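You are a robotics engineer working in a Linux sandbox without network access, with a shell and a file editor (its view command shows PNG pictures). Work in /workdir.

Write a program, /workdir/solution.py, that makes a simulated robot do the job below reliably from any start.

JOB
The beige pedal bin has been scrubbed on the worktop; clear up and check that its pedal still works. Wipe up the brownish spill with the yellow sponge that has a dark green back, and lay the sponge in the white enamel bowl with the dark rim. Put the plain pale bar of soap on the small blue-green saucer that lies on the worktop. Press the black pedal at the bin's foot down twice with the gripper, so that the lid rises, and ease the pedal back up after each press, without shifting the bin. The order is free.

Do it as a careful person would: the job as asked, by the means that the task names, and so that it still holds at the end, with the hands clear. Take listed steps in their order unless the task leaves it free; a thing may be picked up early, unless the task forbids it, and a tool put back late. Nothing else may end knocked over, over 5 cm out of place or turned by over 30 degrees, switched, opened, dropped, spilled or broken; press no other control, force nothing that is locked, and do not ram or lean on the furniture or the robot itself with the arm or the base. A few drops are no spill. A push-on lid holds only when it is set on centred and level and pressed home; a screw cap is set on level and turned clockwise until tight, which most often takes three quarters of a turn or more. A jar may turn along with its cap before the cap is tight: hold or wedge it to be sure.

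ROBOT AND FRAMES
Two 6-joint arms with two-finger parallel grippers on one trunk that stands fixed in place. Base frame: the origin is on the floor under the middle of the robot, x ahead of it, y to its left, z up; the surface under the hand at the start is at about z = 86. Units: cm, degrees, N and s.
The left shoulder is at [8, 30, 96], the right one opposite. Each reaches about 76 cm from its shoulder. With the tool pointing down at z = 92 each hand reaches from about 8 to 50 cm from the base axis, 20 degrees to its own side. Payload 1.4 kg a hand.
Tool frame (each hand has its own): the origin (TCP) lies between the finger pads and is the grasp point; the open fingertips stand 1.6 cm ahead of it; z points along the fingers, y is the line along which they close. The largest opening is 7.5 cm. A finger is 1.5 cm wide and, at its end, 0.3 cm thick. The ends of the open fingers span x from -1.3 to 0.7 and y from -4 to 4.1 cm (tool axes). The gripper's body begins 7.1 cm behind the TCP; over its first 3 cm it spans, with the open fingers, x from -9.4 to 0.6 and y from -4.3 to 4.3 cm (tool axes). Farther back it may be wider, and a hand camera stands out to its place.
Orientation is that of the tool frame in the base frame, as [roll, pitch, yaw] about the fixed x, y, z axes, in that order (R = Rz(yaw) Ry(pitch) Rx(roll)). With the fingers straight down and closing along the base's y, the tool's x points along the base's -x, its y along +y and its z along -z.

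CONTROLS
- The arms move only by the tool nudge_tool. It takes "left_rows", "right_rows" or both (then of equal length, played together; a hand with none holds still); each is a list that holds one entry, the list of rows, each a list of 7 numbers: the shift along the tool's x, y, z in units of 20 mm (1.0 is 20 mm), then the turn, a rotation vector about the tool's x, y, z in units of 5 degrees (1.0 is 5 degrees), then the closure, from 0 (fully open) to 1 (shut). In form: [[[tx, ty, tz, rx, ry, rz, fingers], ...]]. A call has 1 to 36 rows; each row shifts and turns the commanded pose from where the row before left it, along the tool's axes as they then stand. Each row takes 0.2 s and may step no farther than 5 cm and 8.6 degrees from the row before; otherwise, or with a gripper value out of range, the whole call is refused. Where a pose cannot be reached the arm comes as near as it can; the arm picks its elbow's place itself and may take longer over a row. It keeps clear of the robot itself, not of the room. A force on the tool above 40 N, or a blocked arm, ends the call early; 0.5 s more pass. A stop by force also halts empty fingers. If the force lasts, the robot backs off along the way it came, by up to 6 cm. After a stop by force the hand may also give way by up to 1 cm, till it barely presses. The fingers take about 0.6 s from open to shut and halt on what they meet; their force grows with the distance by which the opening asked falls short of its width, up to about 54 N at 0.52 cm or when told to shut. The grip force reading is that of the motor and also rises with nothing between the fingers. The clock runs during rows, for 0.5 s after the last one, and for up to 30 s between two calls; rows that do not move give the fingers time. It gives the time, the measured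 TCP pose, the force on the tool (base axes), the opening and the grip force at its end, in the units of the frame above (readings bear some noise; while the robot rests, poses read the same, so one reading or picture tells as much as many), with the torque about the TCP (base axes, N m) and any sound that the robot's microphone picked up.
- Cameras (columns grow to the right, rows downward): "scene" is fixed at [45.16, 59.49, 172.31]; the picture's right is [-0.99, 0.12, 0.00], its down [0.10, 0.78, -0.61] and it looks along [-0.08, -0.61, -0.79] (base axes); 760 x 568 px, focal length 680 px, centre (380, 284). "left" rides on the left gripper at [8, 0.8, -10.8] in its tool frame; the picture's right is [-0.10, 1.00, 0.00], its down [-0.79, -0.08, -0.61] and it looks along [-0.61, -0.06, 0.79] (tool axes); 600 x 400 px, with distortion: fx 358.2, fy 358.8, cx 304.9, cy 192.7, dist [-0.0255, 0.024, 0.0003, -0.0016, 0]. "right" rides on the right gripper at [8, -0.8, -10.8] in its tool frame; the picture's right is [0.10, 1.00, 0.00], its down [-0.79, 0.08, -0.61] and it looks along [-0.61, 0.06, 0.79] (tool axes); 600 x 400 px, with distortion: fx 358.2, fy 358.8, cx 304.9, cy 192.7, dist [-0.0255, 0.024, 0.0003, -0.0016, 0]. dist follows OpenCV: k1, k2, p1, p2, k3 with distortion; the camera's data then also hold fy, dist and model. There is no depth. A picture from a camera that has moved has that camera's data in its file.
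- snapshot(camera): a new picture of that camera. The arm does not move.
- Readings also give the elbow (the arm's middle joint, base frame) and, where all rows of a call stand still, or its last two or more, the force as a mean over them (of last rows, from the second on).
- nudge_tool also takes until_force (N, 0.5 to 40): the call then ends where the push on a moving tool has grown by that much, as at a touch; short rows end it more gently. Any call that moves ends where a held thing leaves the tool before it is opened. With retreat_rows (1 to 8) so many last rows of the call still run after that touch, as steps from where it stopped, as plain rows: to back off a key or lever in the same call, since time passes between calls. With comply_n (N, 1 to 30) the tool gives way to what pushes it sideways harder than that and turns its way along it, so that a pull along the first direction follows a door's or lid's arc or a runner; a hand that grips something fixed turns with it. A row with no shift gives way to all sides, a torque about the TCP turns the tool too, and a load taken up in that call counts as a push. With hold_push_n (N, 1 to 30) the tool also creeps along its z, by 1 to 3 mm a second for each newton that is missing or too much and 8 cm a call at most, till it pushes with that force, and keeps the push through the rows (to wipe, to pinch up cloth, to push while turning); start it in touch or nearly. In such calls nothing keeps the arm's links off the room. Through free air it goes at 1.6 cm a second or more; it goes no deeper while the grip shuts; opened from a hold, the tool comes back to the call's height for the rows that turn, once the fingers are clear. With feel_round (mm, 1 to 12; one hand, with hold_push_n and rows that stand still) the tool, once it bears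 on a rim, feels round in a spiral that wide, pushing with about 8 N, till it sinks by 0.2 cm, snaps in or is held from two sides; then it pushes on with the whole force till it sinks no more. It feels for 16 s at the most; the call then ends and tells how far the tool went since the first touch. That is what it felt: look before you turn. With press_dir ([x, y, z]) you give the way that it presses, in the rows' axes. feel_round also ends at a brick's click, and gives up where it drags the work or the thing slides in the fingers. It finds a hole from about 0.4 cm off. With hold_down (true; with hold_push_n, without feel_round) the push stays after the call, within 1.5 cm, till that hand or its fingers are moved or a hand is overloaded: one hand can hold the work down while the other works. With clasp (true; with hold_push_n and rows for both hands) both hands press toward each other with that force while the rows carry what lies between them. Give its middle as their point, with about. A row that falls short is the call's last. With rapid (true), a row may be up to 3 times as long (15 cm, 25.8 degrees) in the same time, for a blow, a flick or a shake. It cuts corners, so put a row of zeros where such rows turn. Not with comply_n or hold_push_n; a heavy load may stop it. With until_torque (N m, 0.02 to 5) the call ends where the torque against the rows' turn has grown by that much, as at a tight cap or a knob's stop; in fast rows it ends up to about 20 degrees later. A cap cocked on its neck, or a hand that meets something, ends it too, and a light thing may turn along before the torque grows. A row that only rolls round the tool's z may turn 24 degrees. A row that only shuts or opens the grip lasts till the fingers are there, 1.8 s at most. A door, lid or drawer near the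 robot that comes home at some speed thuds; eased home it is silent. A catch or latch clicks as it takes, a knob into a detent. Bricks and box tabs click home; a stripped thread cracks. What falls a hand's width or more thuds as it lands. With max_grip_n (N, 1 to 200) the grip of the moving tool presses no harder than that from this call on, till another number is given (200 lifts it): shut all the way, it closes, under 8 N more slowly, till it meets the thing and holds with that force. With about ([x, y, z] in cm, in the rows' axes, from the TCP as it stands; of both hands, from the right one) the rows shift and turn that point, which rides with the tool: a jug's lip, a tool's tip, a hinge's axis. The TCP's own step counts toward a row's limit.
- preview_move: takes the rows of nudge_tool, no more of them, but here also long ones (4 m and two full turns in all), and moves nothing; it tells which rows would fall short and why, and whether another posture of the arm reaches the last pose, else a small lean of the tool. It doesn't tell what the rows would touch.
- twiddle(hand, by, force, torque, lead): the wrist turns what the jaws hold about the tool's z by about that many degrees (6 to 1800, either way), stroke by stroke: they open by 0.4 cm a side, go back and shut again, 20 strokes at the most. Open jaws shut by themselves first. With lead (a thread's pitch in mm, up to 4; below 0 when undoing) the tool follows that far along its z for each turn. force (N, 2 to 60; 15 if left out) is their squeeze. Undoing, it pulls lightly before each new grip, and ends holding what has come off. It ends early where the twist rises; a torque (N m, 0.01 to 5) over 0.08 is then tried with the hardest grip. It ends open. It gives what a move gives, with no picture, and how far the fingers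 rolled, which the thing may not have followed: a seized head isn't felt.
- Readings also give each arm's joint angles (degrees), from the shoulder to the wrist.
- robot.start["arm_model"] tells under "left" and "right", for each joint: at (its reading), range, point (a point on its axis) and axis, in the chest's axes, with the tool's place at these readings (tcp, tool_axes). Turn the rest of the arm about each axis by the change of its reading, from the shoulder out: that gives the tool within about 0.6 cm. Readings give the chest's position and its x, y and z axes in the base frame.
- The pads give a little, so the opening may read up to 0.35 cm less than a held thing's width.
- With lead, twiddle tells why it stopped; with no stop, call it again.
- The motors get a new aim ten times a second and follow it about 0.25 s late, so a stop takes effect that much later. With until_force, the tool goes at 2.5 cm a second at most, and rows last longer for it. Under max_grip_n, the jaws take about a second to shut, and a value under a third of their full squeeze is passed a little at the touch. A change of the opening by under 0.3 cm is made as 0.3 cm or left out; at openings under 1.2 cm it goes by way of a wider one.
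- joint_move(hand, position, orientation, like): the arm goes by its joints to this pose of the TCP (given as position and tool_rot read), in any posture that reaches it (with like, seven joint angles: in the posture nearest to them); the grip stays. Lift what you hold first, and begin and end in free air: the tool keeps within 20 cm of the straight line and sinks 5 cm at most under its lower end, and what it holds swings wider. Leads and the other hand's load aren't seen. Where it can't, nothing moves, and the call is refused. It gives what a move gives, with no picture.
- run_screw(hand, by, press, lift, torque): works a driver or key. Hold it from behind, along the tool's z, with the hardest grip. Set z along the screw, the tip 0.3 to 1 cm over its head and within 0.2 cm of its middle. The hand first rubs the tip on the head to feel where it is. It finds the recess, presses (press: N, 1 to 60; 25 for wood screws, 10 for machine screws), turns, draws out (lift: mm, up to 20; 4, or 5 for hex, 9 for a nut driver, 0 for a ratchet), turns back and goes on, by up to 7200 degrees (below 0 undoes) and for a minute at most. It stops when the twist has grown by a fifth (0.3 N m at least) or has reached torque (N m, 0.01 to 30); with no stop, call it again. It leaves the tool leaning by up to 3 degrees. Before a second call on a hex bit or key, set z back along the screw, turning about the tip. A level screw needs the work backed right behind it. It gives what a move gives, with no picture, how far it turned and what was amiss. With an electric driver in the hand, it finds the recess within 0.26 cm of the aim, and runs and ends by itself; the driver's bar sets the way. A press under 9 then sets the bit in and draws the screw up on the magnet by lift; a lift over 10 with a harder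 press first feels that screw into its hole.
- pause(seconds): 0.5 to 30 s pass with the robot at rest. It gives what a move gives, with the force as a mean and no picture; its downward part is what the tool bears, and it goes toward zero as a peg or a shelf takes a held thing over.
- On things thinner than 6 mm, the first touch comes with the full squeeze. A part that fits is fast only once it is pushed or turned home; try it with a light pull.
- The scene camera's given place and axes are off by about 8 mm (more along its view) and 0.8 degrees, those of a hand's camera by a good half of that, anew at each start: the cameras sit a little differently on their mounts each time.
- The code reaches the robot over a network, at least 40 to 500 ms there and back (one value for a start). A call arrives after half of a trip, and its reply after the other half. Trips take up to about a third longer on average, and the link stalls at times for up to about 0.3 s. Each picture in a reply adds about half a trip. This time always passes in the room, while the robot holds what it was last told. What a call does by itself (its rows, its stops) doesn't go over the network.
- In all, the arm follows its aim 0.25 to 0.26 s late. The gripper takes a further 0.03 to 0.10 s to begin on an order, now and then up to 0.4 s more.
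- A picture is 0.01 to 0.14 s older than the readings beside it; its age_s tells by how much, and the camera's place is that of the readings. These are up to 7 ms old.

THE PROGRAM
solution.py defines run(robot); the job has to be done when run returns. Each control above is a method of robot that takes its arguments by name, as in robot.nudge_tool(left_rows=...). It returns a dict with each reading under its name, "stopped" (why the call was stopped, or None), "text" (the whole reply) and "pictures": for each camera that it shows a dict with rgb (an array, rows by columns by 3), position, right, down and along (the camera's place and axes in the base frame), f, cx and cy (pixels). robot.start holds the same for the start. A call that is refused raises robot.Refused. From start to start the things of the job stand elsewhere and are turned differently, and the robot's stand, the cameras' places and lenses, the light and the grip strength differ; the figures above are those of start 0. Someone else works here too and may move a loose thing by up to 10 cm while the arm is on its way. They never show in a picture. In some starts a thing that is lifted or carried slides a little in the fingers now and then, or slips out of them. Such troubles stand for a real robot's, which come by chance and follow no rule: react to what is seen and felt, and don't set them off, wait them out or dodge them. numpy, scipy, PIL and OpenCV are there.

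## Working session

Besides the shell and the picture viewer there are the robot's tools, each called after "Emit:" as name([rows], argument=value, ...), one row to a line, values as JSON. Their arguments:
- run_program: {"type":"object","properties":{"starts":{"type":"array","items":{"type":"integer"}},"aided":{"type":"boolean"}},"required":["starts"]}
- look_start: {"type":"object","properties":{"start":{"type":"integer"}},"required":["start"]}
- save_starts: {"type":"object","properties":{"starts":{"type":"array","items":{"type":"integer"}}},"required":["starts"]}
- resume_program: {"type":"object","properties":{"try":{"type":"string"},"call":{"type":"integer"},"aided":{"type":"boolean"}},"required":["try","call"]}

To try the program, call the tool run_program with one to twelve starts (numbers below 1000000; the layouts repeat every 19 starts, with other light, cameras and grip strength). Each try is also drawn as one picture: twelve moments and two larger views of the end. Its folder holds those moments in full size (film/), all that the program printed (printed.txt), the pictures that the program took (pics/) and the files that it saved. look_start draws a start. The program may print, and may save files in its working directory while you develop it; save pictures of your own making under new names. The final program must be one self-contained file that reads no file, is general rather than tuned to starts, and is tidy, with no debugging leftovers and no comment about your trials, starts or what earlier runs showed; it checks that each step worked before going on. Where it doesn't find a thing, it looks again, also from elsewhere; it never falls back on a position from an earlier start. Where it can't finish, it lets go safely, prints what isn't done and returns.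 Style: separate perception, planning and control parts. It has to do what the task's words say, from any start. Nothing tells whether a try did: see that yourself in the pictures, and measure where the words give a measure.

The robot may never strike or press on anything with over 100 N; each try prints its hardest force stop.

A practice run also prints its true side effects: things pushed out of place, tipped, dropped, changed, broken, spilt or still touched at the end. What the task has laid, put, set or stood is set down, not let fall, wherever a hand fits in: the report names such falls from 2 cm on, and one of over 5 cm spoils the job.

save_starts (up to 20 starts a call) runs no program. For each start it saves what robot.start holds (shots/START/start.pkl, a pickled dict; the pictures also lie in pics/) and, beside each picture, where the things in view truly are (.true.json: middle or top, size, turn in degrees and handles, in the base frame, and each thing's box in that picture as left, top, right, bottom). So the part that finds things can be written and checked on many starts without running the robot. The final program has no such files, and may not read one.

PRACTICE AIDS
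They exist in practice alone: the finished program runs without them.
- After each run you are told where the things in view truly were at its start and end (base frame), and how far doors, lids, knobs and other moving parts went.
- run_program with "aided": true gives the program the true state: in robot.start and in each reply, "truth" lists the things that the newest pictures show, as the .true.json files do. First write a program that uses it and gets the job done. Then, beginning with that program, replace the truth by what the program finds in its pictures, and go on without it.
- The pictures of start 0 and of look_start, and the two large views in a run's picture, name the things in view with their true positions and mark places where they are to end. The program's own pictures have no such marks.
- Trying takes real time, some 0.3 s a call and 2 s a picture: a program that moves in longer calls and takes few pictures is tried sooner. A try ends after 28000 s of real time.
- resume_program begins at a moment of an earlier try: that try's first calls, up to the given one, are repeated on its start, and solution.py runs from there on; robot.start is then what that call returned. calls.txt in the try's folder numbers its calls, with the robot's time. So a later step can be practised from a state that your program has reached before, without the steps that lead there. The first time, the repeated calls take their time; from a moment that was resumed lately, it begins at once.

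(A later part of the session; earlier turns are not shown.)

Emit:
run_program(starts=[1,22,23,5,7,8,9,10,11,12,13,15], aided=true)

```text
start 1: the program ran to its end; ended at 251 s after 145 calls; force stops 0; side effects: none; picture: runs/029_start1/film.png
truly, at the start (base frame, cm): sponge middle [45.8, -20.3, 87.6]; corn basin middle [71.3, -12.1, 88.8], turned -145.0 degrees; olive soap bar middle [47.5, 15.6, 87.7], turned -50.0 degrees; saucer middle [64.9, 11.6, 86.6], turned 152.0 degrees; pedal middle [50.0, 35.0, 89.9], turned to -0.0 degrees (shut 0.0, open 6.0); garlic middle [50.0, -35.0, 88.1], turned -90.0 degrees; odds drawer middle [50.5, -50.0, 70.8], slid to 0.0 (shut 0.0, open 35.1); utensil drawer middle [50.4, 43.7, 70.8], slid to 0.0 (shut 0.0, open 35.1); towel drawer middle [50.5, -4.4, 70.9], slid to 0.0 (shut 0.0, open 35.1); pedal bin middle [65.0, 35.0, 103.2], turned -90.0 degrees
truly, at the end (base frame, cm): sponge middle [70.7, -11.9, 88.7]; corn basin middle [71.3, -12.1, 88.8], turned -144.0 degrees; olive soap bar middle [65.1, 11.6, 88.8], turned -17.0 degrees; saucer middle [64.9, 11.6, 86.6], turned 152.0 degrees; pedal middle [50.0, 35.0, 89.9], turned to -0.0 degrees (shut 0.0, open 6.0); garlic middle [50.0, -35.0, 88.1], turned -90.0 degrees
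truly, parts that move: pedal turns from 0 (shut) to 6 (open) degrees: -0 at the start, -0 to 6.5 on the way, -0 at the end; odds drawer slides from 0 (shut) to 351 (open) mm: 0 at the start, 0 to 0 on the way, 0 at the end; utensil drawer slides from 0 (shut) to 351 (open) mm: 0 at the start, 0 to 0 on the way, 0 at the end; towel drawer slides from 0 (shut) to 351 (open) mm: 0 at the start, 0 to 0 on the way, 0 at the end; pedal bin lid turns from 0 (shut) to 94 (open) degrees: -0 at the start, -0 to 29.3 on the way, -0 at the end
cpu 11 heard ['click', 'thud', 'click', 'thud'] []

start 22: the program ran to its end; ended at 252 s after 144 calls; force stops 0; side effects: rack plate was pushed out of place; picture: runs/029_start22/film.png
truly, at the start (base frame, cm): sponge middle [38.7, -20.5, 87.6]; corn basin middle [79.0, -24.7, 88.8], turned 128.0 degrees; olive soap bar middle [47.9, -5.1, 87.7], turned -118.0 degrees; saucer middle [61.3, -4.3, 86.6], turned 86.0 degrees; pedal middle [55.0, 20.0, 89.9], turned to -0.0 degrees (shut 0.0, open 6.0); garlic middle [55.0, -50.0, 88.1], turned -90.0 degrees; towel drawer middle [55.5, -19.4, 70.9], slid to 0.0 (shut 0.0, open 35.1); utensil drawer middle [55.4, 28.7, 70.8], slid to 0.0 (shut 0.0, open 35.1); odds drawer middle [55.5, -65.0, 70.8], slid to 0.0 (shut 0.0, open 35.1)
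truly, at the end (base frame, cm): sponge middle [77.5, -24.4, 88.7]; corn basin middle [78.3, -24.6, 88.8], turned 124.0 degrees; olive soap bar middle [60.7, -4.1, 87.7], turned -155.0 degrees; saucer middle [70.8, -0.2, 86.6], turned 103.0 degrees; pedal middle [55.0, 20.0, 89.9], turned to -0.0 degrees (shut 0.0, open 6.0); garlic middle [55.0, -50.0, 88.1], turned -90.0 degrees
truly, parts that move: pedal turns from 0 (shut) to 6 (open) degrees: -0 at the start, -0 to 6.5 on the way, -0 at the end; towel drawer slides from 0 (shut) to 351 (open) mm: 0 at the start, 0 to 0 on the way, 0 at the end; utensil drawer slides from 0 (shut) to 351 (open) mm: 0 at the start, 0 to 0 on the way, 0 at the end; odds drawer slides from 0 (shut) to 351 (open) mm: 0 at the start, 0 to 0 on the way, 0 at the end; pedal bin lid turns from 0 (shut) to 94 (open) degrees: -0 at the start, -0 to 24.5 on the way, -0 at the end
cpu 12 heard ['click', 'click', 'thud'] []

start 23: the program ran to its end; ended at 778 s after 425 calls; force stops 0; side effects: sponge on the floor; sponge was dropped, not set down; picture: runs/029_start23/film.png
truly, at the start (base frame, cm): sponge middle [42.6, -28.9, 87.6]; corn basin middle [65.9, -11.1, 88.8], turned 83.0 degrees; olive soap bar middle [45.6, 6.2, 87.7], turned -156.0 degrees; saucer middle [67.0, 7.0, 86.6], turned -89.0 degrees; pedal middle [55.0, 30.0, 89.9], turned to -0.0 degrees (shut 0.0, open 6.0); utensil drawer middle [55.4, 38.7, 70.8], slid to 0.0 (shut 0.0, open 35.1); garlic middle [55.0, -40.0, 88.1], turned -90.0 degrees; odds drawer middle [55.5, -55.0, 70.8], slid to 0.0 (shut 0.0, open 35.1); pedal bin middle [70.0, 30.0, 103.2], turned -90.0 degrees
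truly, at the end (base frame, cm): sponge middle [18.6, -26.5, 3.2]; corn basin middle [65.9, -11.1, 88.8], turned 83.0 degrees; olive soap bar middle [66.3, 7.6, 88.8], turned 159.0 degrees; saucer middle [67.0, 7.0, 86.6], turned -89.0 degrees; pedal middle [55.0, 30.0, 89.9], turned to -0.0 degrees (shut 0.0, open 6.0); garlic middle [55.0, -40.0, 88.1], turned -90.0 degrees
truly, parts that move: pedal turns from 0 (shut) to 6 (open) degrees: -0 at the start, -0 to 6.5 on the way, -0 at the end; utensil drawer slides from 0 (shut) to 351 (open) mm: 0 at the start, 0 to 0 on the way, 0 at the end; odds drawer slides from 0 (shut) to 351 (open) mm: 0 at the start, 0 to 0 on the way, 0 at the end; pedal bin lid turns from 0 (shut) to 94 (open) degrees: -0 at the start, -0 to 32.5 on the way, -0 at the end; towel drawer slides from 0 (shut) to 351 (open) mm: 0 at the start, 0 to 0 on the way, 0 at the end
Not done: wiping up the spill (the right arm didn't get where it was sent).
Not done: laying the sponge in the bowl (found no sponge).
cpu 61 heard ['thud', 'click', 'click', 'thud'] ["108.2 TROUBLE the right arm didn't get where it was sent", "180.4 TROUBLE the right arm didn't get where it was sent", "185.3 TROUBLE the right arm didn't get where it was sent", "197.3 TROUBLE the right arm didn't get where it was sent", "228.1 TROUBLE the right arm didn't get where it was sent", "233.0 TROUBLE the right arm didn't get where it was sent"]

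start 5: the program ran to its end; ended at 251 s after 145 calls; force stops 0; side effects: none; picture: runs/029_start5/film.png
truly, at the start (base frame, cm): sponge middle [46.3, -31.4, 87.6]; corn basin middle [69.4, -19.2, 88.8], turned 72.0 degrees; olive soap bar middle [48.7, 3.6, 87.7], turned -1.0 degrees; saucer middle [61.6, 1.3, 86.6], turned -175.0 degrees; pedal middle [55.0, 25.0, 89.9], turned to -0.0 degrees (shut 0.0, open 6.0); garlic middle [55.0, -45.0, 88.1], turned -90.0 degrees; towel drawer middle [55.5, -14.4, 70.9], slid to 0.0 (shut 0.0, open 35.1); utensil drawer middle [55.4, 33.7, 70.8], slid to 0.0 (shut 0.0, open 35.1); odds drawer middle [55.5, -60.0, 70.8], slid to 0.0 (shut 0.0, open 35.1)
truly, at the end (base frame, cm): sponge middle [69.1, -19.0, 88.6]; corn basin middle [69.4, -19.2, 88.8], turned 72.0 degrees; olive soap bar middle [61.2, 1.6, 88.8], turned -28.0 degrees; saucer middle [61.6, 1.3, 86.6], turned -175.0 degrees; pedal middle [55.0, 25.0, 89.9], turned to -0.0 degrees (shut 0.0, open 6.0); garlic middle [55.0, -45.0, 88.1], turned -90.0 degrees
truly, parts that move: pedal turns from 0 (shut) to 6 (open) degrees: -0 at the start, -0 to 6.5 on the way, -0 at the end; towel drawer slides from 0 (shut) to 351 (open) mm: 0 at the start, 0 to 0 on the way, 0 at the end; utensil drawer slides from 0 (shut) to 351 (open) mm: 0 at the start, 0 to 0 on the way, 0 at the end; odds drawer slides from 0 (shut) to 351 (open) mm: 0 at the start, 0 to 0 on the way, 0 at the end; pedal bin lid turns from 0 (shut) to 94 (open) degrees: -0 at the start, -0 to 33.8 on the way, 31.2 at the end
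cpu 13 heard ['click', 'thud', 'click'] []

start 7: the program ran to its end; ended at 306 s after 181 calls; force stops 0; side effects: none; picture: runs/029_start7/film.png
truly, at the start (base frame, cm): sponge middle [40.3, -25.1, 87.6]; corn basin middle [74.0, -18.3, 88.8], turned -83.0 degrees; olive soap bar middle [39.3, 0.3, 87.7], turned -49.0 degrees; saucer middle [65.9, 3.1, 86.6], turned -107.0 degrees; pedal middle [55.0, 30.0, 89.9], turned to -0.0 degrees (shut 0.0, open 6.0); utensil drawer middle [55.4, 38.7, 70.8], slid to 0.0 (shut 0.0, open 35.1); garlic middle [55.0, -40.0, 88.1], turned -90.0 degrees; pedal bin middle [70.0, 30.0, 103.2], turned -90.0 degrees; towel drawer middle [55.5, -9.4, 70.9], slid to 0.0 (shut 0.0, open 35.1); odds drawer middle [55.5, -55.0, 70.8], slid to 0.0 (shut 0.0, open 35.1)
truly, at the end (base frame, cm): sponge middle [53.9, -13.0, 87.6]; corn basin middle [74.0, -18.3, 88.8], turned -83.0 degrees; olive soap bar middle [65.1, 3.5, 88.8], turned -24.0 degrees; saucer middle [65.9, 3.1, 86.6], turned -107.0 degrees; pedal middle [55.0, 30.0, 89.9], turned to -0.0 degrees (shut 0.0, open 6.0); garlic middle [55.0, -40.0, 88.1], turned -90.0 degrees
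truly, parts that move: pedal turns from 0 (shut) to 6 (open) degrees: -0 at the start, -0 to 6.5 on the way, -0 at the end; utensil drawer slides from 0 (shut) to 351 (open) mm: 0 at the start, 0 to 0 on the way, 0 at the end; towel drawer slides from 0 (shut) to 351 (open) mm: 0 at the start, 0 to 0 on the way, 0 at the end; odds drawer slides from 0 (shut) to 351 (open) mm: 0 at the start, 0 to 0 on the way, 0 at the end; pedal bin lid turns from 0 (shut) to 94 (open) degrees: -0 at the start, -0 to 27.3 on the way, -0 at the end
Not done: laying the sponge in the bowl (the sponge isn't where it was).
cpu 23 heard ['click', 'thud', 'click', 'thud'] ["118.5 TROUBLE the sponge isn't where it was", "132.0 TROUBLE the sponge isn't where it was", "145.3 TROUBLE the sponge isn't where it was", "158.3 TROUBLE the sponge isn't where it was", "171.6 TROUBLE the sponge isn't where it was", "184.4 TROUBLE the sponge isn't where it was"]

start 8: the program ran to its end; ended at 283 s after 139 calls; force stops 0; side effects: none; picture: runs/029_start8/film.png
truly, at the start (base frame, cm): sponge middle [41.7, -38.8, 87.6]; corn basin middle [71.0, -35.8, 88.8], turned 62.0 degrees; olive soap bar middle [51.5, -6.0, 87.7], turned 64.0 degrees; saucer middle [69.1, -9.0, 86.6], turned 3.0 degrees; pedal middle [50.0, 15.0, 89.9], turned to -0.0 degrees (shut 0.0, open 6.0); utensil drawer middle [50.4, 23.7, 70.8], slid to 0.0 (shut 0.0, open 35.1); garlic middle [50.0, -55.0, 88.1], turned -90.0 degrees; pedal bin middle [65.0, 15.0, 103.2], turned -90.0 degrees; odds drawer middle [50.5, -70.0, 70.8], slid to 0.0 (shut 0.0, open 35.1); pedal bin lid middle [64.9, 15.0, 122.3], turned to -0.0 degrees (shut 0.0, open 94.0)
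truly, at the end (base frame, cm): sponge middle [70.5, -35.5, 88.6]; corn basin middle [71.0, -35.8, 88.8], turned 62.0 degrees; olive soap bar middle [68.5, -8.9, 88.8], turned 19.0 degrees; saucer middle [69.1, -9.0, 86.6], turned 3.0 degrees; pedal middle [50.0, 15.0, 89.9], turned to -0.0 degrees (shut 0.0, open 6.0); garlic middle [50.0, -55.0, 88.1], turned -90.0 degrees
truly, parts that move: pedal turns from 0 (shut) to 6 (open) degrees: -0 at the start, -0 to 6.5 on the way, -0 at the end; utensil drawer slides from 0 (shut) to 351 (open) mm: 0 at the start, 0 to 0 on the way, 0 at the end; odds drawer slides from 0 (shut) to 351 (open) mm: 0 at the start, 0 to 0 on the way, 0 at the end; pedal bin lid turns from 0 (shut) to 94 (open) degrees: -0 at the start, -0 to 28.6 on the way, -0 at the end; towel drawer slides from 0 (shut) to 351 (open) mm: 0 at the start, 0 to 0 on the way, 0 at the end
cpu 11 heard ['click', 'thud', 'click', 'thud'] []

start 9: the program ran to its end; ended at 246 s after 150 calls; force stops 0; side effects: none; picture: runs/029_start9/film.png
truly, at the start (base frame, cm): sponge middle [39.9, -21.7, 87.6]; corn basin middle [68.6, -17.7, 88.8], turned -156.0 degrees; olive soap bar middle [41.5, 7.2, 87.7], turned -138.0 degrees; saucer middle [60.3, 9.2, 86.6], turned 3.0 degrees; pedal middle [55.0, 30.0, 89.9], turned to -0.0 degrees (shut 0.0, open 6.0); utensil drawer middle [55.4, 38.7, 70.8], slid to 0.0 (shut 0.0, open 35.1); garlic middle [55.0, -40.0, 88.1], turned -90.0 degrees; pedal bin middle [70.0, 30.0, 103.2], turned -90.0 degrees; towel drawer middle [55.5, -9.4, 70.9], slid to 0.0 (shut 0.0, open 35.1); odds drawer middle [55.5, -55.0, 70.8], slid to 0.0 (shut 0.0, open 35.1)
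truly, at the end (base frame, cm): sponge middle [68.2, -17.4, 88.6]; corn basin middle [68.6, -17.7, 88.8], turned -155.0 degrees; olive soap bar middle [59.7, 10.1, 88.8], turned 159.0 degrees; saucer middle [60.3, 9.2, 86.6], turned 3.0 degrees; pedal middle [55.0, 30.0, 89.9], turned to -0.0 degrees (shut 0.0, open 6.0); garlic middle [55.0, -40.0, 88.1], turned -90.0 degrees
truly, parts that move: pedal turns from 0 (shut) to 6 (open) degrees: -0 at the start, -0 to 6.5 on the way, -0 at the end; utensil drawer slides from 0 (shut) to 351 (open) mm: 0 at the start, 0 to 0 on the way, 0 at the end; towel drawer slides from 0 (shut) to 351 (open) mm: 0 at the start, 0 to 0 on the way, 0 at the end; odds drawer slides from 0 (shut) to 351 (open) mm: 0 at the start, 0 to 0 on the way, 0 at the end; pedal bin lid turns from 0 (shut) to 94 (open) degrees: -0 at the start, -0 to 24.9 on the way, 19.4 at the end
cpu 11 heard ['click', 'thud', 'click', 'thud'] []

start 10: the program ran to its end; ended at 521 s after 287 calls; force stops 0; side effects: none; picture: runs/029_start10/film.png
truly, at the start (base frame, cm): sponge middle [43.9, -23.3, 87.6]; corn basin middle [68.5, -18.3, 88.8], turned 127.0 degrees; olive soap bar middle [41.2, 4.1, 87.7], turned -165.0 degrees; saucer middle [70.4, 5.6, 86.6], turned -101.0 degrees; pedal middle [55.0, 30.0, 89.9], turned to -0.0 degrees (shut 0.0, open 6.0); utensil drawer middle [55.4, 38.7, 70.8], slid to 0.0 (shut 0.0, open 35.1); garlic middle [55.0, -40.0, 88.1], turned -90.0 degrees; pedal bin middle [70.0, 30.0, 103.2], turned -90.0 degrees; towel drawer middle [55.5, -9.4, 70.9], slid to 0.0 (shut 0.0, open 35.1); odds drawer middle [55.5, -55.0, 70.8], slid to 0.0 (shut 0.0, open 35.1)
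truly, at the end (base frame, cm): sponge middle [67.9, -18.2, 88.6]; corn basin middle [68.5, -18.3, 88.8], turned 127.0 degrees; olive soap bar middle [41.2, 4.1, 87.7], turned -165.0 degrees; saucer middle [70.4, 5.6, 86.6], turned -101.0 degrees; pedal middle [55.0, 30.0, 89.9], turned to -0.0 degrees (shut 0.0, open 6.0); garlic middle [55.0, -40.0, 88.1], turned -90.0 degrees
truly, parts that move: pedal turns from 0 (shut) to 6 (open) degrees: -0 at the start, -0 to 6.5 on the way, -0 at the end; utensil drawer slides from 0 (shut) to 351 (open) mm: 0 at the start, 0 to 0 on the way, 0 at the end; towel drawer slides from 0 (shut) to 351 (open) mm: 0 at the start, 0 to 0 on the way, 0 at the end; odds drawer slides from 0 (shut) to 351 (open) mm: 0 at the start, 0 to 0 on the way, 0 at the end; pedal bin lid turns from 0 (shut) to 94 (open) degrees: -0 at the start, -0 to 34.5 on the way, -0 at the end
Not done: putting the soap on the saucer (the soap isn't where it was).
cpu 41 heard ['click', 'thud', 'click'] [" 47.4 TROUBLE the soap isn't where it was", " 94.5 TROUBLE the soap isn't where it was", "139.8 TROUBLE the soap isn't where it was", "185.2 TROUBLE the soap isn't where it was", "230.8 TROUBLE the soap isn't where it was", "276.1 TROUBLE the soap isn't where it was"]

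start 11: the program ran to its end; ended at 270 s after 159 calls; force stops 0; side effects: none; picture: runs/029_start11/film.png
truly, at the start (base frame, cm): sponge middle [42.1, -40.2, 87.6]; corn basin middle [73.2, -34.1, 88.8], turned 42.0 degrees; olive soap bar middle [38.7, -9.0, 87.7], turned -101.0 degrees; saucer middle [74.0, -6.7, 86.6], turned -113.0 degrees; pedal middle [55.0, 20.0, 89.9], turned to -0.0 degrees (shut 0.0, open 6.0); utensil drawer middle [55.4, 28.7, 70.8], slid to 0.0 (shut 0.0, open 35.1); garlic middle [55.0, -50.0, 88.1], turned -90.0 degrees; pedal bin middle [70.0, 20.0, 103.2], turned -90.0 degrees; odds drawer middle [55.5, -65.0, 70.8], slid to 0.0 (shut 0.0, open 35.1)
truly, at the end (base frame, cm): sponge middle [72.0, -34.0, 88.9]; corn basin middle [73.2, -34.1, 88.8], turned 42.0 degrees; olive soap bar middle [72.0, -7.1, 88.8], turned -162.0 degrees; saucer middle [74.0, -6.7, 86.6], turned -113.0 degrees; pedal middle [55.0, 20.0, 89.9], turned to -0.0 degrees (shut 0.0, open 6.0); garlic middle [55.0, -50.0, 88.1], turned -90.0 degrees
truly, parts that move: pedal turns from 0 (shut) to 6 (open) degrees: -0 at the start, -0 to 6.5 on the way, -0 at the end; utensil drawer slides from 0 (shut) to 351 (open) mm: 0 at the start, 0 to 0 on the way, 0 at the end; odds drawer slides from 0 (shut) to 351 (open) mm: 0 at the start, 0 to 0 on the way, 0 at the end; pedal bin lid turns from 0 (shut) to 94 (open) degrees: -0 at the start, -0 to 28.7 on the way, -0 at the end; towel drawer slides from 0 (shut) to 351 (open) mm: 0 at the start, 0 to 0 on the way, 0 at the end
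cpu 15 heard ['click', 'thud', 'click', 'thud'] ["110.6 TROUBLE the sponge isn't where it was", "122.9 TROUBLE the sponge isn't where it was"]

start 12: the program ran to its end; ended at 288 s after 180 calls; force stops 0; side effects: none; picture: runs/029_start12/film.png
truly, at the start (base frame, cm): sponge middle [45.6, -18.9, 87.6]; corn basin middle [65.3, -21.9, 88.8], turned 119.0 degrees; olive soap bar middle [45.0, 13.7, 87.7], turned -70.0 degrees; saucer middle [67.9, 8.2, 86.6], turned 178.0 degrees; pedal middle [50.0, 35.0, 89.9], turned to -0.0 degrees (shut 0.0, open 6.0); garlic middle [50.0, -35.0, 88.1], turned -90.0 degrees; utensil drawer middle [50.4, 43.7, 70.8], slid to 0.0 (shut 0.0, open 35.1); towel drawer middle [50.5, -4.4, 70.9], slid to 0.0 (shut 0.0, open 35.1); pedal bin middle [65.0, 35.0, 103.2], turned -90.0 degrees
truly, at the end (base frame, cm): sponge middle [64.9, -21.6, 88.6]; corn basin middle [65.3, -21.9, 88.8], turned 119.0 degrees; olive soap bar middle [67.3, 8.8, 88.8], turned -21.0 degrees; saucer middle [67.9, 8.2, 86.6], turned 178.0 degrees; pedal middle [50.0, 35.0, 89.9], turned to -0.0 degrees (shut 0.0, open 6.0); garlic middle [50.0, -35.0, 88.1], turned -90.0 degrees
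truly, parts that move: pedal turns from 0 (shut) to 6 (open) degrees: -0 at the start, -0 to 6.5 on the way, -0 at the end; utensil drawer slides from 0 (shut) to 351 (open) mm: 0 at the start, 0 to 0 on the way, 0 at the end; towel drawer slides from 0 (shut) to 351 (open) mm: 0 at the start, 0 to 0 on the way, 0 at the end; pedal bin lid turns from 0 (shut) to 94 (open) degrees: -0 at the start, -0 to 29.4 on the way, -0 at the end; odds drawer slides from 0 (shut) to 351 (open) mm: 0 at the start, 0 to 0 on the way, 0 at the end
cpu 15 heard ['click', 'thud', 'click'] ['136.7 TROUBLE the sponge met nothing to rest on']

start 13: the program ran to its end; ended at 423 s after 247 calls; force stops 0; side effects: none; picture: runs/029_start13/film.png
truly, at the start (base frame, cm): sponge middle [44.3, -33.3, 87.6]; corn basin middle [72.7, -16.1, 88.8], turned -133.0 degrees; olive soap bar middle [42.0, 3.0, 87.7], turned -73.0 degrees; saucer middle [61.4, 6.6, 86.6], turned -104.0 degrees; pedal middle [55.0, 30.0, 89.9], turned to -0.0 degrees (shut 0.0, open 6.0); utensil drawer middle [55.4, 38.7, 70.8], slid to 0.0 (shut 0.0, open 35.1); garlic middle [55.0, -40.0, 88.1], turned -90.0 degrees; odds drawer middle [55.5, -55.0, 70.8], slid to 0.0 (shut 0.0, open 35.1); pedal bin middle [70.0, 30.0, 103.2], turned -90.0 degrees
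truly, at the end (base frame, cm): sponge middle [71.7, -16.8, 88.9]; corn basin middle [72.7, -16.3, 88.8], turned -136.0 degrees; olive soap bar middle [60.9, 6.7, 88.8], turned -24.0 degrees; saucer middle [61.4, 6.6, 86.6], turned -104.0 degrees; pedal middle [55.0, 30.0, 89.9], turned to -0.0 degrees (shut 0.0, open 6.0)
truly, parts that move: pedal turns from 0 (shut) to 6 (open) degrees: -0 at the start, -0 to 6.5 on the way, -0 at the end; utensil drawer slides from 0 (shut) to 351 (open) mm: 0 at the start, 0 to 0 on the way, 0 at the end; odds drawer slides from 0 (shut) to 351 (open) mm: 0 at the start, 0 to 0 on the way, 0 at the end; pedal bin lid turns from 0 (shut) to 94 (open) degrees: -0 at the start, -0 to 33.8 on the way, -0 at the end; towel drawer slides from 0 (shut) to 351 (open) mm: 0 at the start, 0 to 0 on the way, 0 at the end
cpu 22 heard ['click', 'thud', 'click'] [' 58.0 TROUBLE the left arm was stopped: stopped in row 8 (left hand): the held thing left the tool; ', "126.8 TROUBLE the right arm didn't get where it was sent", "133.4 TROUBLE the right arm didn't get where it was sent", "200.7 TROUBLE the right arm didn't get where it was sent"]

start 15: the program ran to its end; ended at 277 s after 170 calls; force stops 0; side effects: none; picture: runs/029_start15/film.png
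truly, at the start (base frame, cm): sponge middle [45.4, -25.3, 87.6]; corn basin middle [67.5, -19.6, 88.8], turned 165.0 degrees; olive soap bar middle [35.8, 14.7, 87.7], turned -37.0 degrees; saucer middle [70.2, 6.1, 86.6], turned 150.0 degrees; pedal middle [50.0, 35.0, 89.9], turned to -0.0 degrees (shut 0.0, open 6.0); garlic middle [50.0, -35.0, 88.1], turned -90.0 degrees; utensil drawer middle [50.4, 43.7, 70.8], slid to 0.0 (shut 0.0, open 35.1); odds drawer middle [50.5, -50.0, 70.8], slid to 0.0 (shut 0.0, open 35.1); pedal bin middle [65.0, 35.0, 103.2], turned -90.0 degrees; towel drawer middle [50.5, -4.4, 70.9], slid to 0.0 (shut 0.0, open 35.1)
truly, at the end (base frame, cm): sponge middle [67.1, -19.5, 88.6]; corn basin middle [67.5, -19.6, 88.8], turned 165.0 degrees; olive soap bar middle [69.1, 6.1, 88.8], turned -21.0 degrees; saucer middle [70.2, 6.1, 86.6], turned 150.0 degrees; pedal middle [50.0, 35.0, 89.9], turned to -0.0 degrees (shut 0.0, open 6.0); garlic middle [50.0, -35.0, 88.1], turned -90.0 degrees
truly, parts that move: pedal turns from 0 (shut) to 6 (open) degrees: -0 at the start, -0 to 6.5 on the way, -0 at the end; utensil drawer slides from 0 (shut) to 351 (open) mm: 0 at the start, 0 to 0 on the way, 0 at the end; odds drawer slides from 0 (shut) to 351 (open) mm: 0 at the start, 0 to 0 on the way, 0 at the end; towel drawer slides from 0 (shut) to 351 (open) mm: 0 at the start, 0 to 0 on the way, 0 at the end; pedal bin lid turns from 0 (shut) to 94 (open) degrees: -0 at the start, -0 to 32.5 on the way, -0 at the end
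cpu 13 heard ['click', 'thud', 'click', 'thud'] ["102.4 TROUBLE the right arm didn't get where it was sent", "106.0 TROUBLE the right arm didn't get where it was sent"]
```

```bash
cd /workdir; wc -l src/*; cat build.sh; ls runs | tail -20
```

```text
  185 src/a_geometry.py
  628 src/b_perception.py
  330 src/c_planning.py
  131 src/d_control.py
  343 src/e_job.py
   40 src/kin.py
   54 src/kin0.py
   58 src/p0.py
   58 src/z_dev.py
 1827 total
#!/bin/bash
# build.sh [dev [experiment.py]]
cd /workdir
python3 - "$@" <<'P'
import sys,glob
parts=[open(f).read().rstrip('\n') for f in sorted(glob.glob('src/[a-e]_*.py'))]
s='\n\n\n'.join(parts)+'\n'
if sys.argv[1:]: s+=open('src/z_dev.py').read()
if sys.argv[2:]: s+='\n'+open(sys.argv[2]).read()
open('solution.py','w').write(s); compile(s,'solution.py','exec')
P
025_start3
026_start0
026_start14
027_start0
028_start2
028_start3
028_start4
028_start6
029_start1
029_start10
029_start11
029_start12
029_start13
029_start15
029_start22
029_start23
029_start5
029_start7
029_start8
029_start9
```

```bash
cd /workdir; cat src/e_job.py
```

```text
# =============================================================================
# The job
# =============================================================================

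GRIP_FORCE = {"soap": 35, "sponge": 6}
HELD_GAP = {"soap": (4.7, 6.2), "sponge": (1.0, 6.9)}
SURVEY_SWINGS = (-45, -15, 20)          # toward the arm's own side
ATTEMPTS = 6


class Job:
    def __init__(self, robot):
        self.robot = robot
        self.arms = {hand: Arm(robot, hand) for hand in SIDE}
        self.world = World()
        self.belief = self.world.belief
        self.planner = Planner(self.world)
        self.sought = set(MODELS)       # things that pictures are searched for
        self.presses = 0

    # ---- Looking

    def look(self, camera):
        """Takes a picture; returns its view and the things that it shows."""
        picture = self.robot.snapshot(camera=camera)["pictures"][camera]
        view = self.world.open_view(camera, picture, self.arms)
        held = [arm.load for arm in self.arms.values()]
        return view, self.world.recognise(view, [thing for thing in MODELS if thing in self.sought and thing not in held])

    def look_toward(self, point, hand):
        """Takes a picture of a place from high up."""
        arm = self.use(hand)
        self.travel(arm, survey_pose(hand, azimuth(point - arm_base(hand)), apart(point, arm_base(hand))))
        return self.look(hand)

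    def survey(self, shift=0):
        """Looks over the whole worktop with all three cameras."""
        for arm in self.arms.values():
            self.park(arm)
        views = [self.look("scene")[0]]
        for hand, swing in product(SIDE, SURVEY_SWINGS):
            self.travel(self.use(hand), survey_pose(hand, (swing + shift) * SIDE[hand]))
            views.append(self.look(hand)[0])
        self.world.map_worktop(views)

    def find(self, *things):
        """Makes sure that things are known, by looking again if need be."""
        for look in (lambda: self.look("scene"), self.survey, lambda: self.survey(-12)):
            if self.world.lost & set(things):
                look()
        missing = self.world.lost & set(things)
        if missing:
            raise Trouble(f"found no {' and no '.join(sorted(missing))}")

    # ---- Moving

    def tool(self, arm):
        return self.belief.true_pose(arm.hand, arm.reading)

    def space(self, arm):
        load = load_balls(arm.load, arm.in_tool) if arm.load else None
        return self.planner.space(arm.hand, gap=arm.gap, load=load, ignored=[arm.load])

    def follow(self, arm, poses, speed):
        arm.follow([self.belief.reading_for(arm.hand, pose) for pose in poses], speed)

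    def travel(self, arm, goal):
        route = self.space(arm).route(self.tool(arm), goal)
        if route is None:
            raise Trouble(f"the {arm.hand} hand has no free way")
        self.follow(arm, route[1:], CARRYING if arm.load else FAST)

    def step_to(self, arm, goal):
        arm.step_to(self.belief.reading_for(arm.hand, goal))

    def rise(self, arm, height, speed=GENTLE):
        """Goes up and back the way a hand comes down."""
        tool, space = self.tool(arm), self.space(arm)
        self.follow(arm, [space.over(tool, part * height) for part in (0.5, 1.0)], speed)

    def park(self, arm):
        if np.linalg.norm(self.tool(arm).p - park_pose(arm.hand).p) > 4:
            self.travel(arm, park_pose(arm.hand))

    def use(self, hand):
        """The arm of that name, with the other one out of its way."""
        self.park(self.arms[other_hand(hand)])
        return self.arms[hand]

    # ---- Handling

    def line_up(self, arm, grasp):
        """Brings the open fingers just over a thing; returns False if it has moved too far for this grasp."""
        thing = grasp.hold.thing
        self.travel(arm, self.space(arm).over(grasp.tool_at(self.belief.pose(thing)), LOOK_RISE))
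        for _ in range(5):
            before = self.belief.pose(thing)
            if thing not in self.look(arm.hand)[1]:
                self.world.lost.add(thing)
                raise Trouble(f"the {thing} isn't where it was")
            pose = self.belief.pose(thing)
            if apart(before.p, pose.p) > 2.5 or abs(wrap(before.yaw - pose.yaw, 180)) > 15:
                self.rise(arm, 2.0)
                return False
            goal = backed(grasp.tool_at(pose), AIM_RISE)
            miss = self.tool(arm).twist_to(goal)
            if np.linalg.norm(miss[:3]) < 1.2 and abs(miss[:3] @ goal.R[:, 1]) < 0.35 and abs(miss[5]) < 3:
                break
            if miss[2] < -2:
                self.step_to(arm, backed(goal, 1.2))
            self.step_to(arm, goal)
        return True

    def pick(self, arm, grasp):
        """Takes up the thing over which the fingers are lined up."""
        thing = grasp.hold.thing
        pose = self.belief.pose(thing)
        goal = grasp.tool_at(pose)
        self.step_to(arm, backed(goal, 1.5))
        self.step_to(arm, goal)
        if self.tool(arm).p[2] > goal.p[2] + 0.7:
            raise Trouble(f"the fingers didn't get down beside the {thing}")
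        arm.grip(1.0, GRIP_FORCE[thing])
        if not HELD_GAP[thing][0] < arm.gap < HELD_GAP[thing][1]:
            raise Trouble(f"the fingers shut to {arm.gap} cm and don't hold the {thing}")
        upright = Grasp(grasp.hold, grasp.bearing).tool_at(pose)
        miss = upright.inverse.carry(self.tool(arm).p) * [1, 0, 1]
        arm.load, arm.in_tool, arm.taken_at = thing, grasp.hold.in_thing.inverse.shifted(-miss), upright
        self.rise(arm, CARRY_RISE)

    def lower(self, arm, goal, above):
        """Comes down from above to a tool pose and on till the load rests."""
        self.step_to(arm, goal.twisted(goal.twist_to(above) * 1.4 / (above.p[2] - goal.p[2])))
        if not arm.sink(4.0):
            raise Trouble(f"the {arm.load} met nothing to rest on")

    def let_go(self, arm):
        """Opens the fingers and backs off; what they held is expected right there."""
        thing, down = arm.load, self.tool(arm)
        if thing:
            pose = down @ arm.in_tool
            self.belief.reset(thing, [1.2, 1.2, 0.4, 4.0, 4.0, 10.0], Pose.flat(pose.p, pose.yaw, max(pose.p[2], TOP)).values)
            self.world.handled.add(thing)
        arm.load = None
        arm.grip(0.0)
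        self.rise(arm, LOOK_RISE)
        for _ in range(3):
            if thing != "sponge" or not self.world.sponge_hangs_on(self.look(arm.hand)[0], arm.in_tool):
                break
            self.follow(arm, [down], GENTLE)
            arm.sink(1.5)
            self.rise(arm, LOOK_RISE, FAST)

    def set_down(self, arm, goal):
        above = backed(goal, CARRY_RISE)
        self.travel(arm, above)
        self.lower(arm, goal, above)
        self.let_go(arm)

    def take_for(self, thing, use, offsets):
        """Takes a thing in a hold that serves a use, setting it down on the way if need be."""
        for _ in range(ATTEMPTS):
            plan = self.planner.transfer(thing, use, offsets)
            if not plan:
                raise Trouble(f"no hand can take the {thing} for this")
            grasp, down = plan
            arm = self.use(grasp.hold.hand)
            if self.line_up(arm, grasp):
                self.pick(arm, grasp)
                if down is None:
                    return arm, grasp.hold
                self.set_down(arm, down)
        raise Trouble(f"got no good hold of the {thing}")

    def lay(self, thing, target, offsets):
        """Lays a thing on the saucer or in the bowl; returns the hand that did it."""
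        arm, hold = self.take_for(thing, lambda hold: self.planner.placing(hold, target), offsets)
        self.look("scene")
        for _ in range(3):
            before = self.belief.pose(target)
            plan = self.planner.placing(hold, target) or self.planner.placing(hold, target, ease=0.5)
            if not plan:
                raise Trouble(f"the {target} is out of reach")
            goal = plan[1] @ arm.in_tool.inverse
            above = above_target(goal, thing, arm.in_tool, target)
            self.travel(arm, above)
            self.look("scene")
            shift = (self.belief.pose(target).p - before.p) * [1, 1, 0]
            if np.linalg.norm(shift) < 1.0:
                break
        self.lower(arm, goal.shifted(shift), above.shifted(shift))
        self.let_go(arm)
        return arm.hand

    def recover(self):
        """Puts back what is still held and brings the hands up, after a step went wrong."""
        for arm in self.arms.values():
            thing = arm.load
            with suppress(Trouble):
                if thing and arm.gap > HELD_GAP[thing][0]:
                    self.set_down(arm, arm.taken_at)
            with suppress(Trouble):
                if arm.load and arm.gap > HELD_GAP[thing][0]:
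                    arm.sink(12.0)
            with suppress(Trouble):
                if arm.closure or self.tool(arm).p[2] < TOP + LOOK_RISE:
                    self.let_go(arm)
            if thing:
                self.world.lost.add(thing)

    # ---- The steps

    def soap_on_saucer(self):
        soap, saucer = self.belief.pose("soap"), self.belief.pose("saucer")
        return apart(soap.p, saucer.p) < 2.8 and soap.R[2, 2] > 0.97

    def put_soap_on_saucer(self):
        self.find("soap", "saucer")
        if not self.soap_on_saucer():
            hand = self.lay("soap", "saucer", (0, 1.2, 2.2, 2.8))
            if "soap" not in self.look(hand)[1] and "soap" not in self.look_toward(self.belief.pose("saucer").p, hand)[1]:
                self.world.lost.add("soap")
                raise Trouble("the soap isn't seen where it was laid")
        if not self.soap_on_saucer():
            raise Trouble("the soap lies off the saucer's middle")
        self.sought.remove("soap")

    def wipe(self, points):
        """Draws the sponge over these points and leaves it beside them; returns the hand that did it."""
        arm, hold = self.take_for("sponge", lambda hold: self.planner.strokes(hold, points), (0, 1.0))
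        plan = self.planner.strokes(hold, points) or self.planner.strokes(hold, points, ease=0.5)
        if not plan:
            raise Trouble("the spill is out of reach")
        first, *others = (pose @ arm.in_tool.inverse for pose in plan[1])
        self.travel(arm, backed(first, CARRY_RISE))
        self.lower(arm, first, backed(first, CARRY_RISE))
        depth = self.belief.reading_for(arm.hand, first).p[2] - arm.aim.p[2] + 0.1
        for corner in (*others, first):
            self.follow(arm, [corner.shifted(-depth * UP)], GENTLE)
        self.step_to(arm, self.tool(arm).shifted(0.3 * UP))
        self.let_go(arm)
        return arm.hand

    def spill_left(self, hand):
        """Points of the spill that are still to be seen."""
        middle = self.world.spill.mean(axis=0)
        for look in (lambda: self.look_toward(middle, hand), lambda: self.look("scene"), lambda: self.look_toward(middle, other_hand(hand))):
            left, shown = self.world.leftovers(look()[0])
            if len(left) or shown > 0.7:
                break
        return left

    def wipe_spill(self):
        self.find("sponge")
        if self.world.spill is None:
            self.survey(-12)
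            self.world.spill = self.world.likeliest_spill()
        if self.world.spill is None:
            raise Trouble("found no spill")
        if len(self.spill_left(self.wipe(self.world.spill))):
            raise Trouble("some of the spill is left")

    def sponge_in_bowl(self, hand):
        return (self.world.sponge_in_bowl(self.look(hand)[0])
                or self.world.sponge_in_bowl(self.look_toward(self.belief.pose("bowl").p, hand)[0]))

    def put_sponge_in_bowl(self):
        self.find("bowl")
        bowl = self.belief.pose("bowl").p
        maybe_there = "sponge" in self.world.lost or apart(self.belief.pose("sponge").p, bowl) < BOWL_RADIUS
        if not (maybe_there and self.sponge_in_bowl(nearer_hand(bowl))):
            self.find("sponge")
            if not self.sponge_in_bowl(self.lay("sponge", "bowl", (0, 1.2, 2.2, 3.2))):
                self.world.lost.add("sponge")
                raise Trouble("the sponge isn't seen in the bowl")
        self.sought.remove("sponge")

    def press_once(self, arm, press):
        """Presses the pedal to its stop, watches the lid rise and eases the pedal up."""
        pedal = self.belief.pose("pedal")
        for height in (2.4, 1.4, 0.6):
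            self.step_to(arm, press.tool_at(pedal, PEDAL_TOP + height))
        if not arm.sink(2.1, step=0.3, firmness=0.3):
            raise Trouble("the finger missed the pedal")
        shut = self.world.lid_darkness(self.look("scene")[0])
        treadle = Treadle(arm, press.tips, lambda height, step: self.belief.reading_for(arm.hand, press.tool_at(pedal, height, step)))
        down = treadle.press()
        raised = self.world.lid_darkness(self.look("scene")[0])
        treadle.ease_up()
        self.follow(arm, [press.tool_at(pedal, HIGH_STEP + 2, HIGH_STEP), press.tool_at(pedal, PEDAL_TOP + PRESS_RISE)], GENTLE)
        if not down:
            raise Trouble("the pedal didn't go all the way down")
        if None not in (shut, raised) and raised < shut + 0.15:
            print("The pedal went down to its stop, but the lid wasn't seen to rise.")
        self.presses += 1

    def press_pedal(self):
        self.find("pedal")
        press = self.planner.pedal_press()
        if press is None:
            raise Trouble("no hand reaches the pedal")
        arm = self.use(press.hand)
        self.travel(arm, press.tool_at(self.belief.pose("pedal"), PEDAL_TOP + PRESS_RISE))
        while self.presses < 2:
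            self.look(arm.hand)
            self.press_once(arm, press)
        self.park(arm)

    def attempt(self, step):
        """Repeats a step till it works; returns what last went wrong if it never does."""
        for _ in range(ATTEMPTS):
            try:
                step()
                return None
            except Trouble as trouble:
                failure = trouble
                self.recover()
        return failure

    def get_ready(self):
        for arm in self.arms.values():
            if self.tool(arm).p[2] < TOP + LOOK_RISE:
                self.follow(arm, [self.space(arm).unfolded(self.tool(arm))], CARRYING)
                self.rise(arm, TOP + 11.5 - self.tool(arm).p[2], CARRYING)
        self.survey()
        self.world.spill = self.world.likeliest_spill()

    def stand_clear(self):
        for arm in self.arms.values():
            self.park(arm)

    def run(self):
        steps = (("the look over the worktop", self.get_ready), ("putting the soap on the saucer", self.put_soap_on_saucer),
                 ("wiping up the spill", self.wipe_spill), ("laying the sponge in the bowl", self.put_sponge_in_bowl),
                 ("pressing the pedal twice", self.press_pedal), ("taking the hands away", self.stand_clear))
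        for name, step in steps:
            failure = self.attempt(step)
            if failure:
                print(f"Not done: {name} ({failure}).")


def run(robot):
    Job(robot).run()
```

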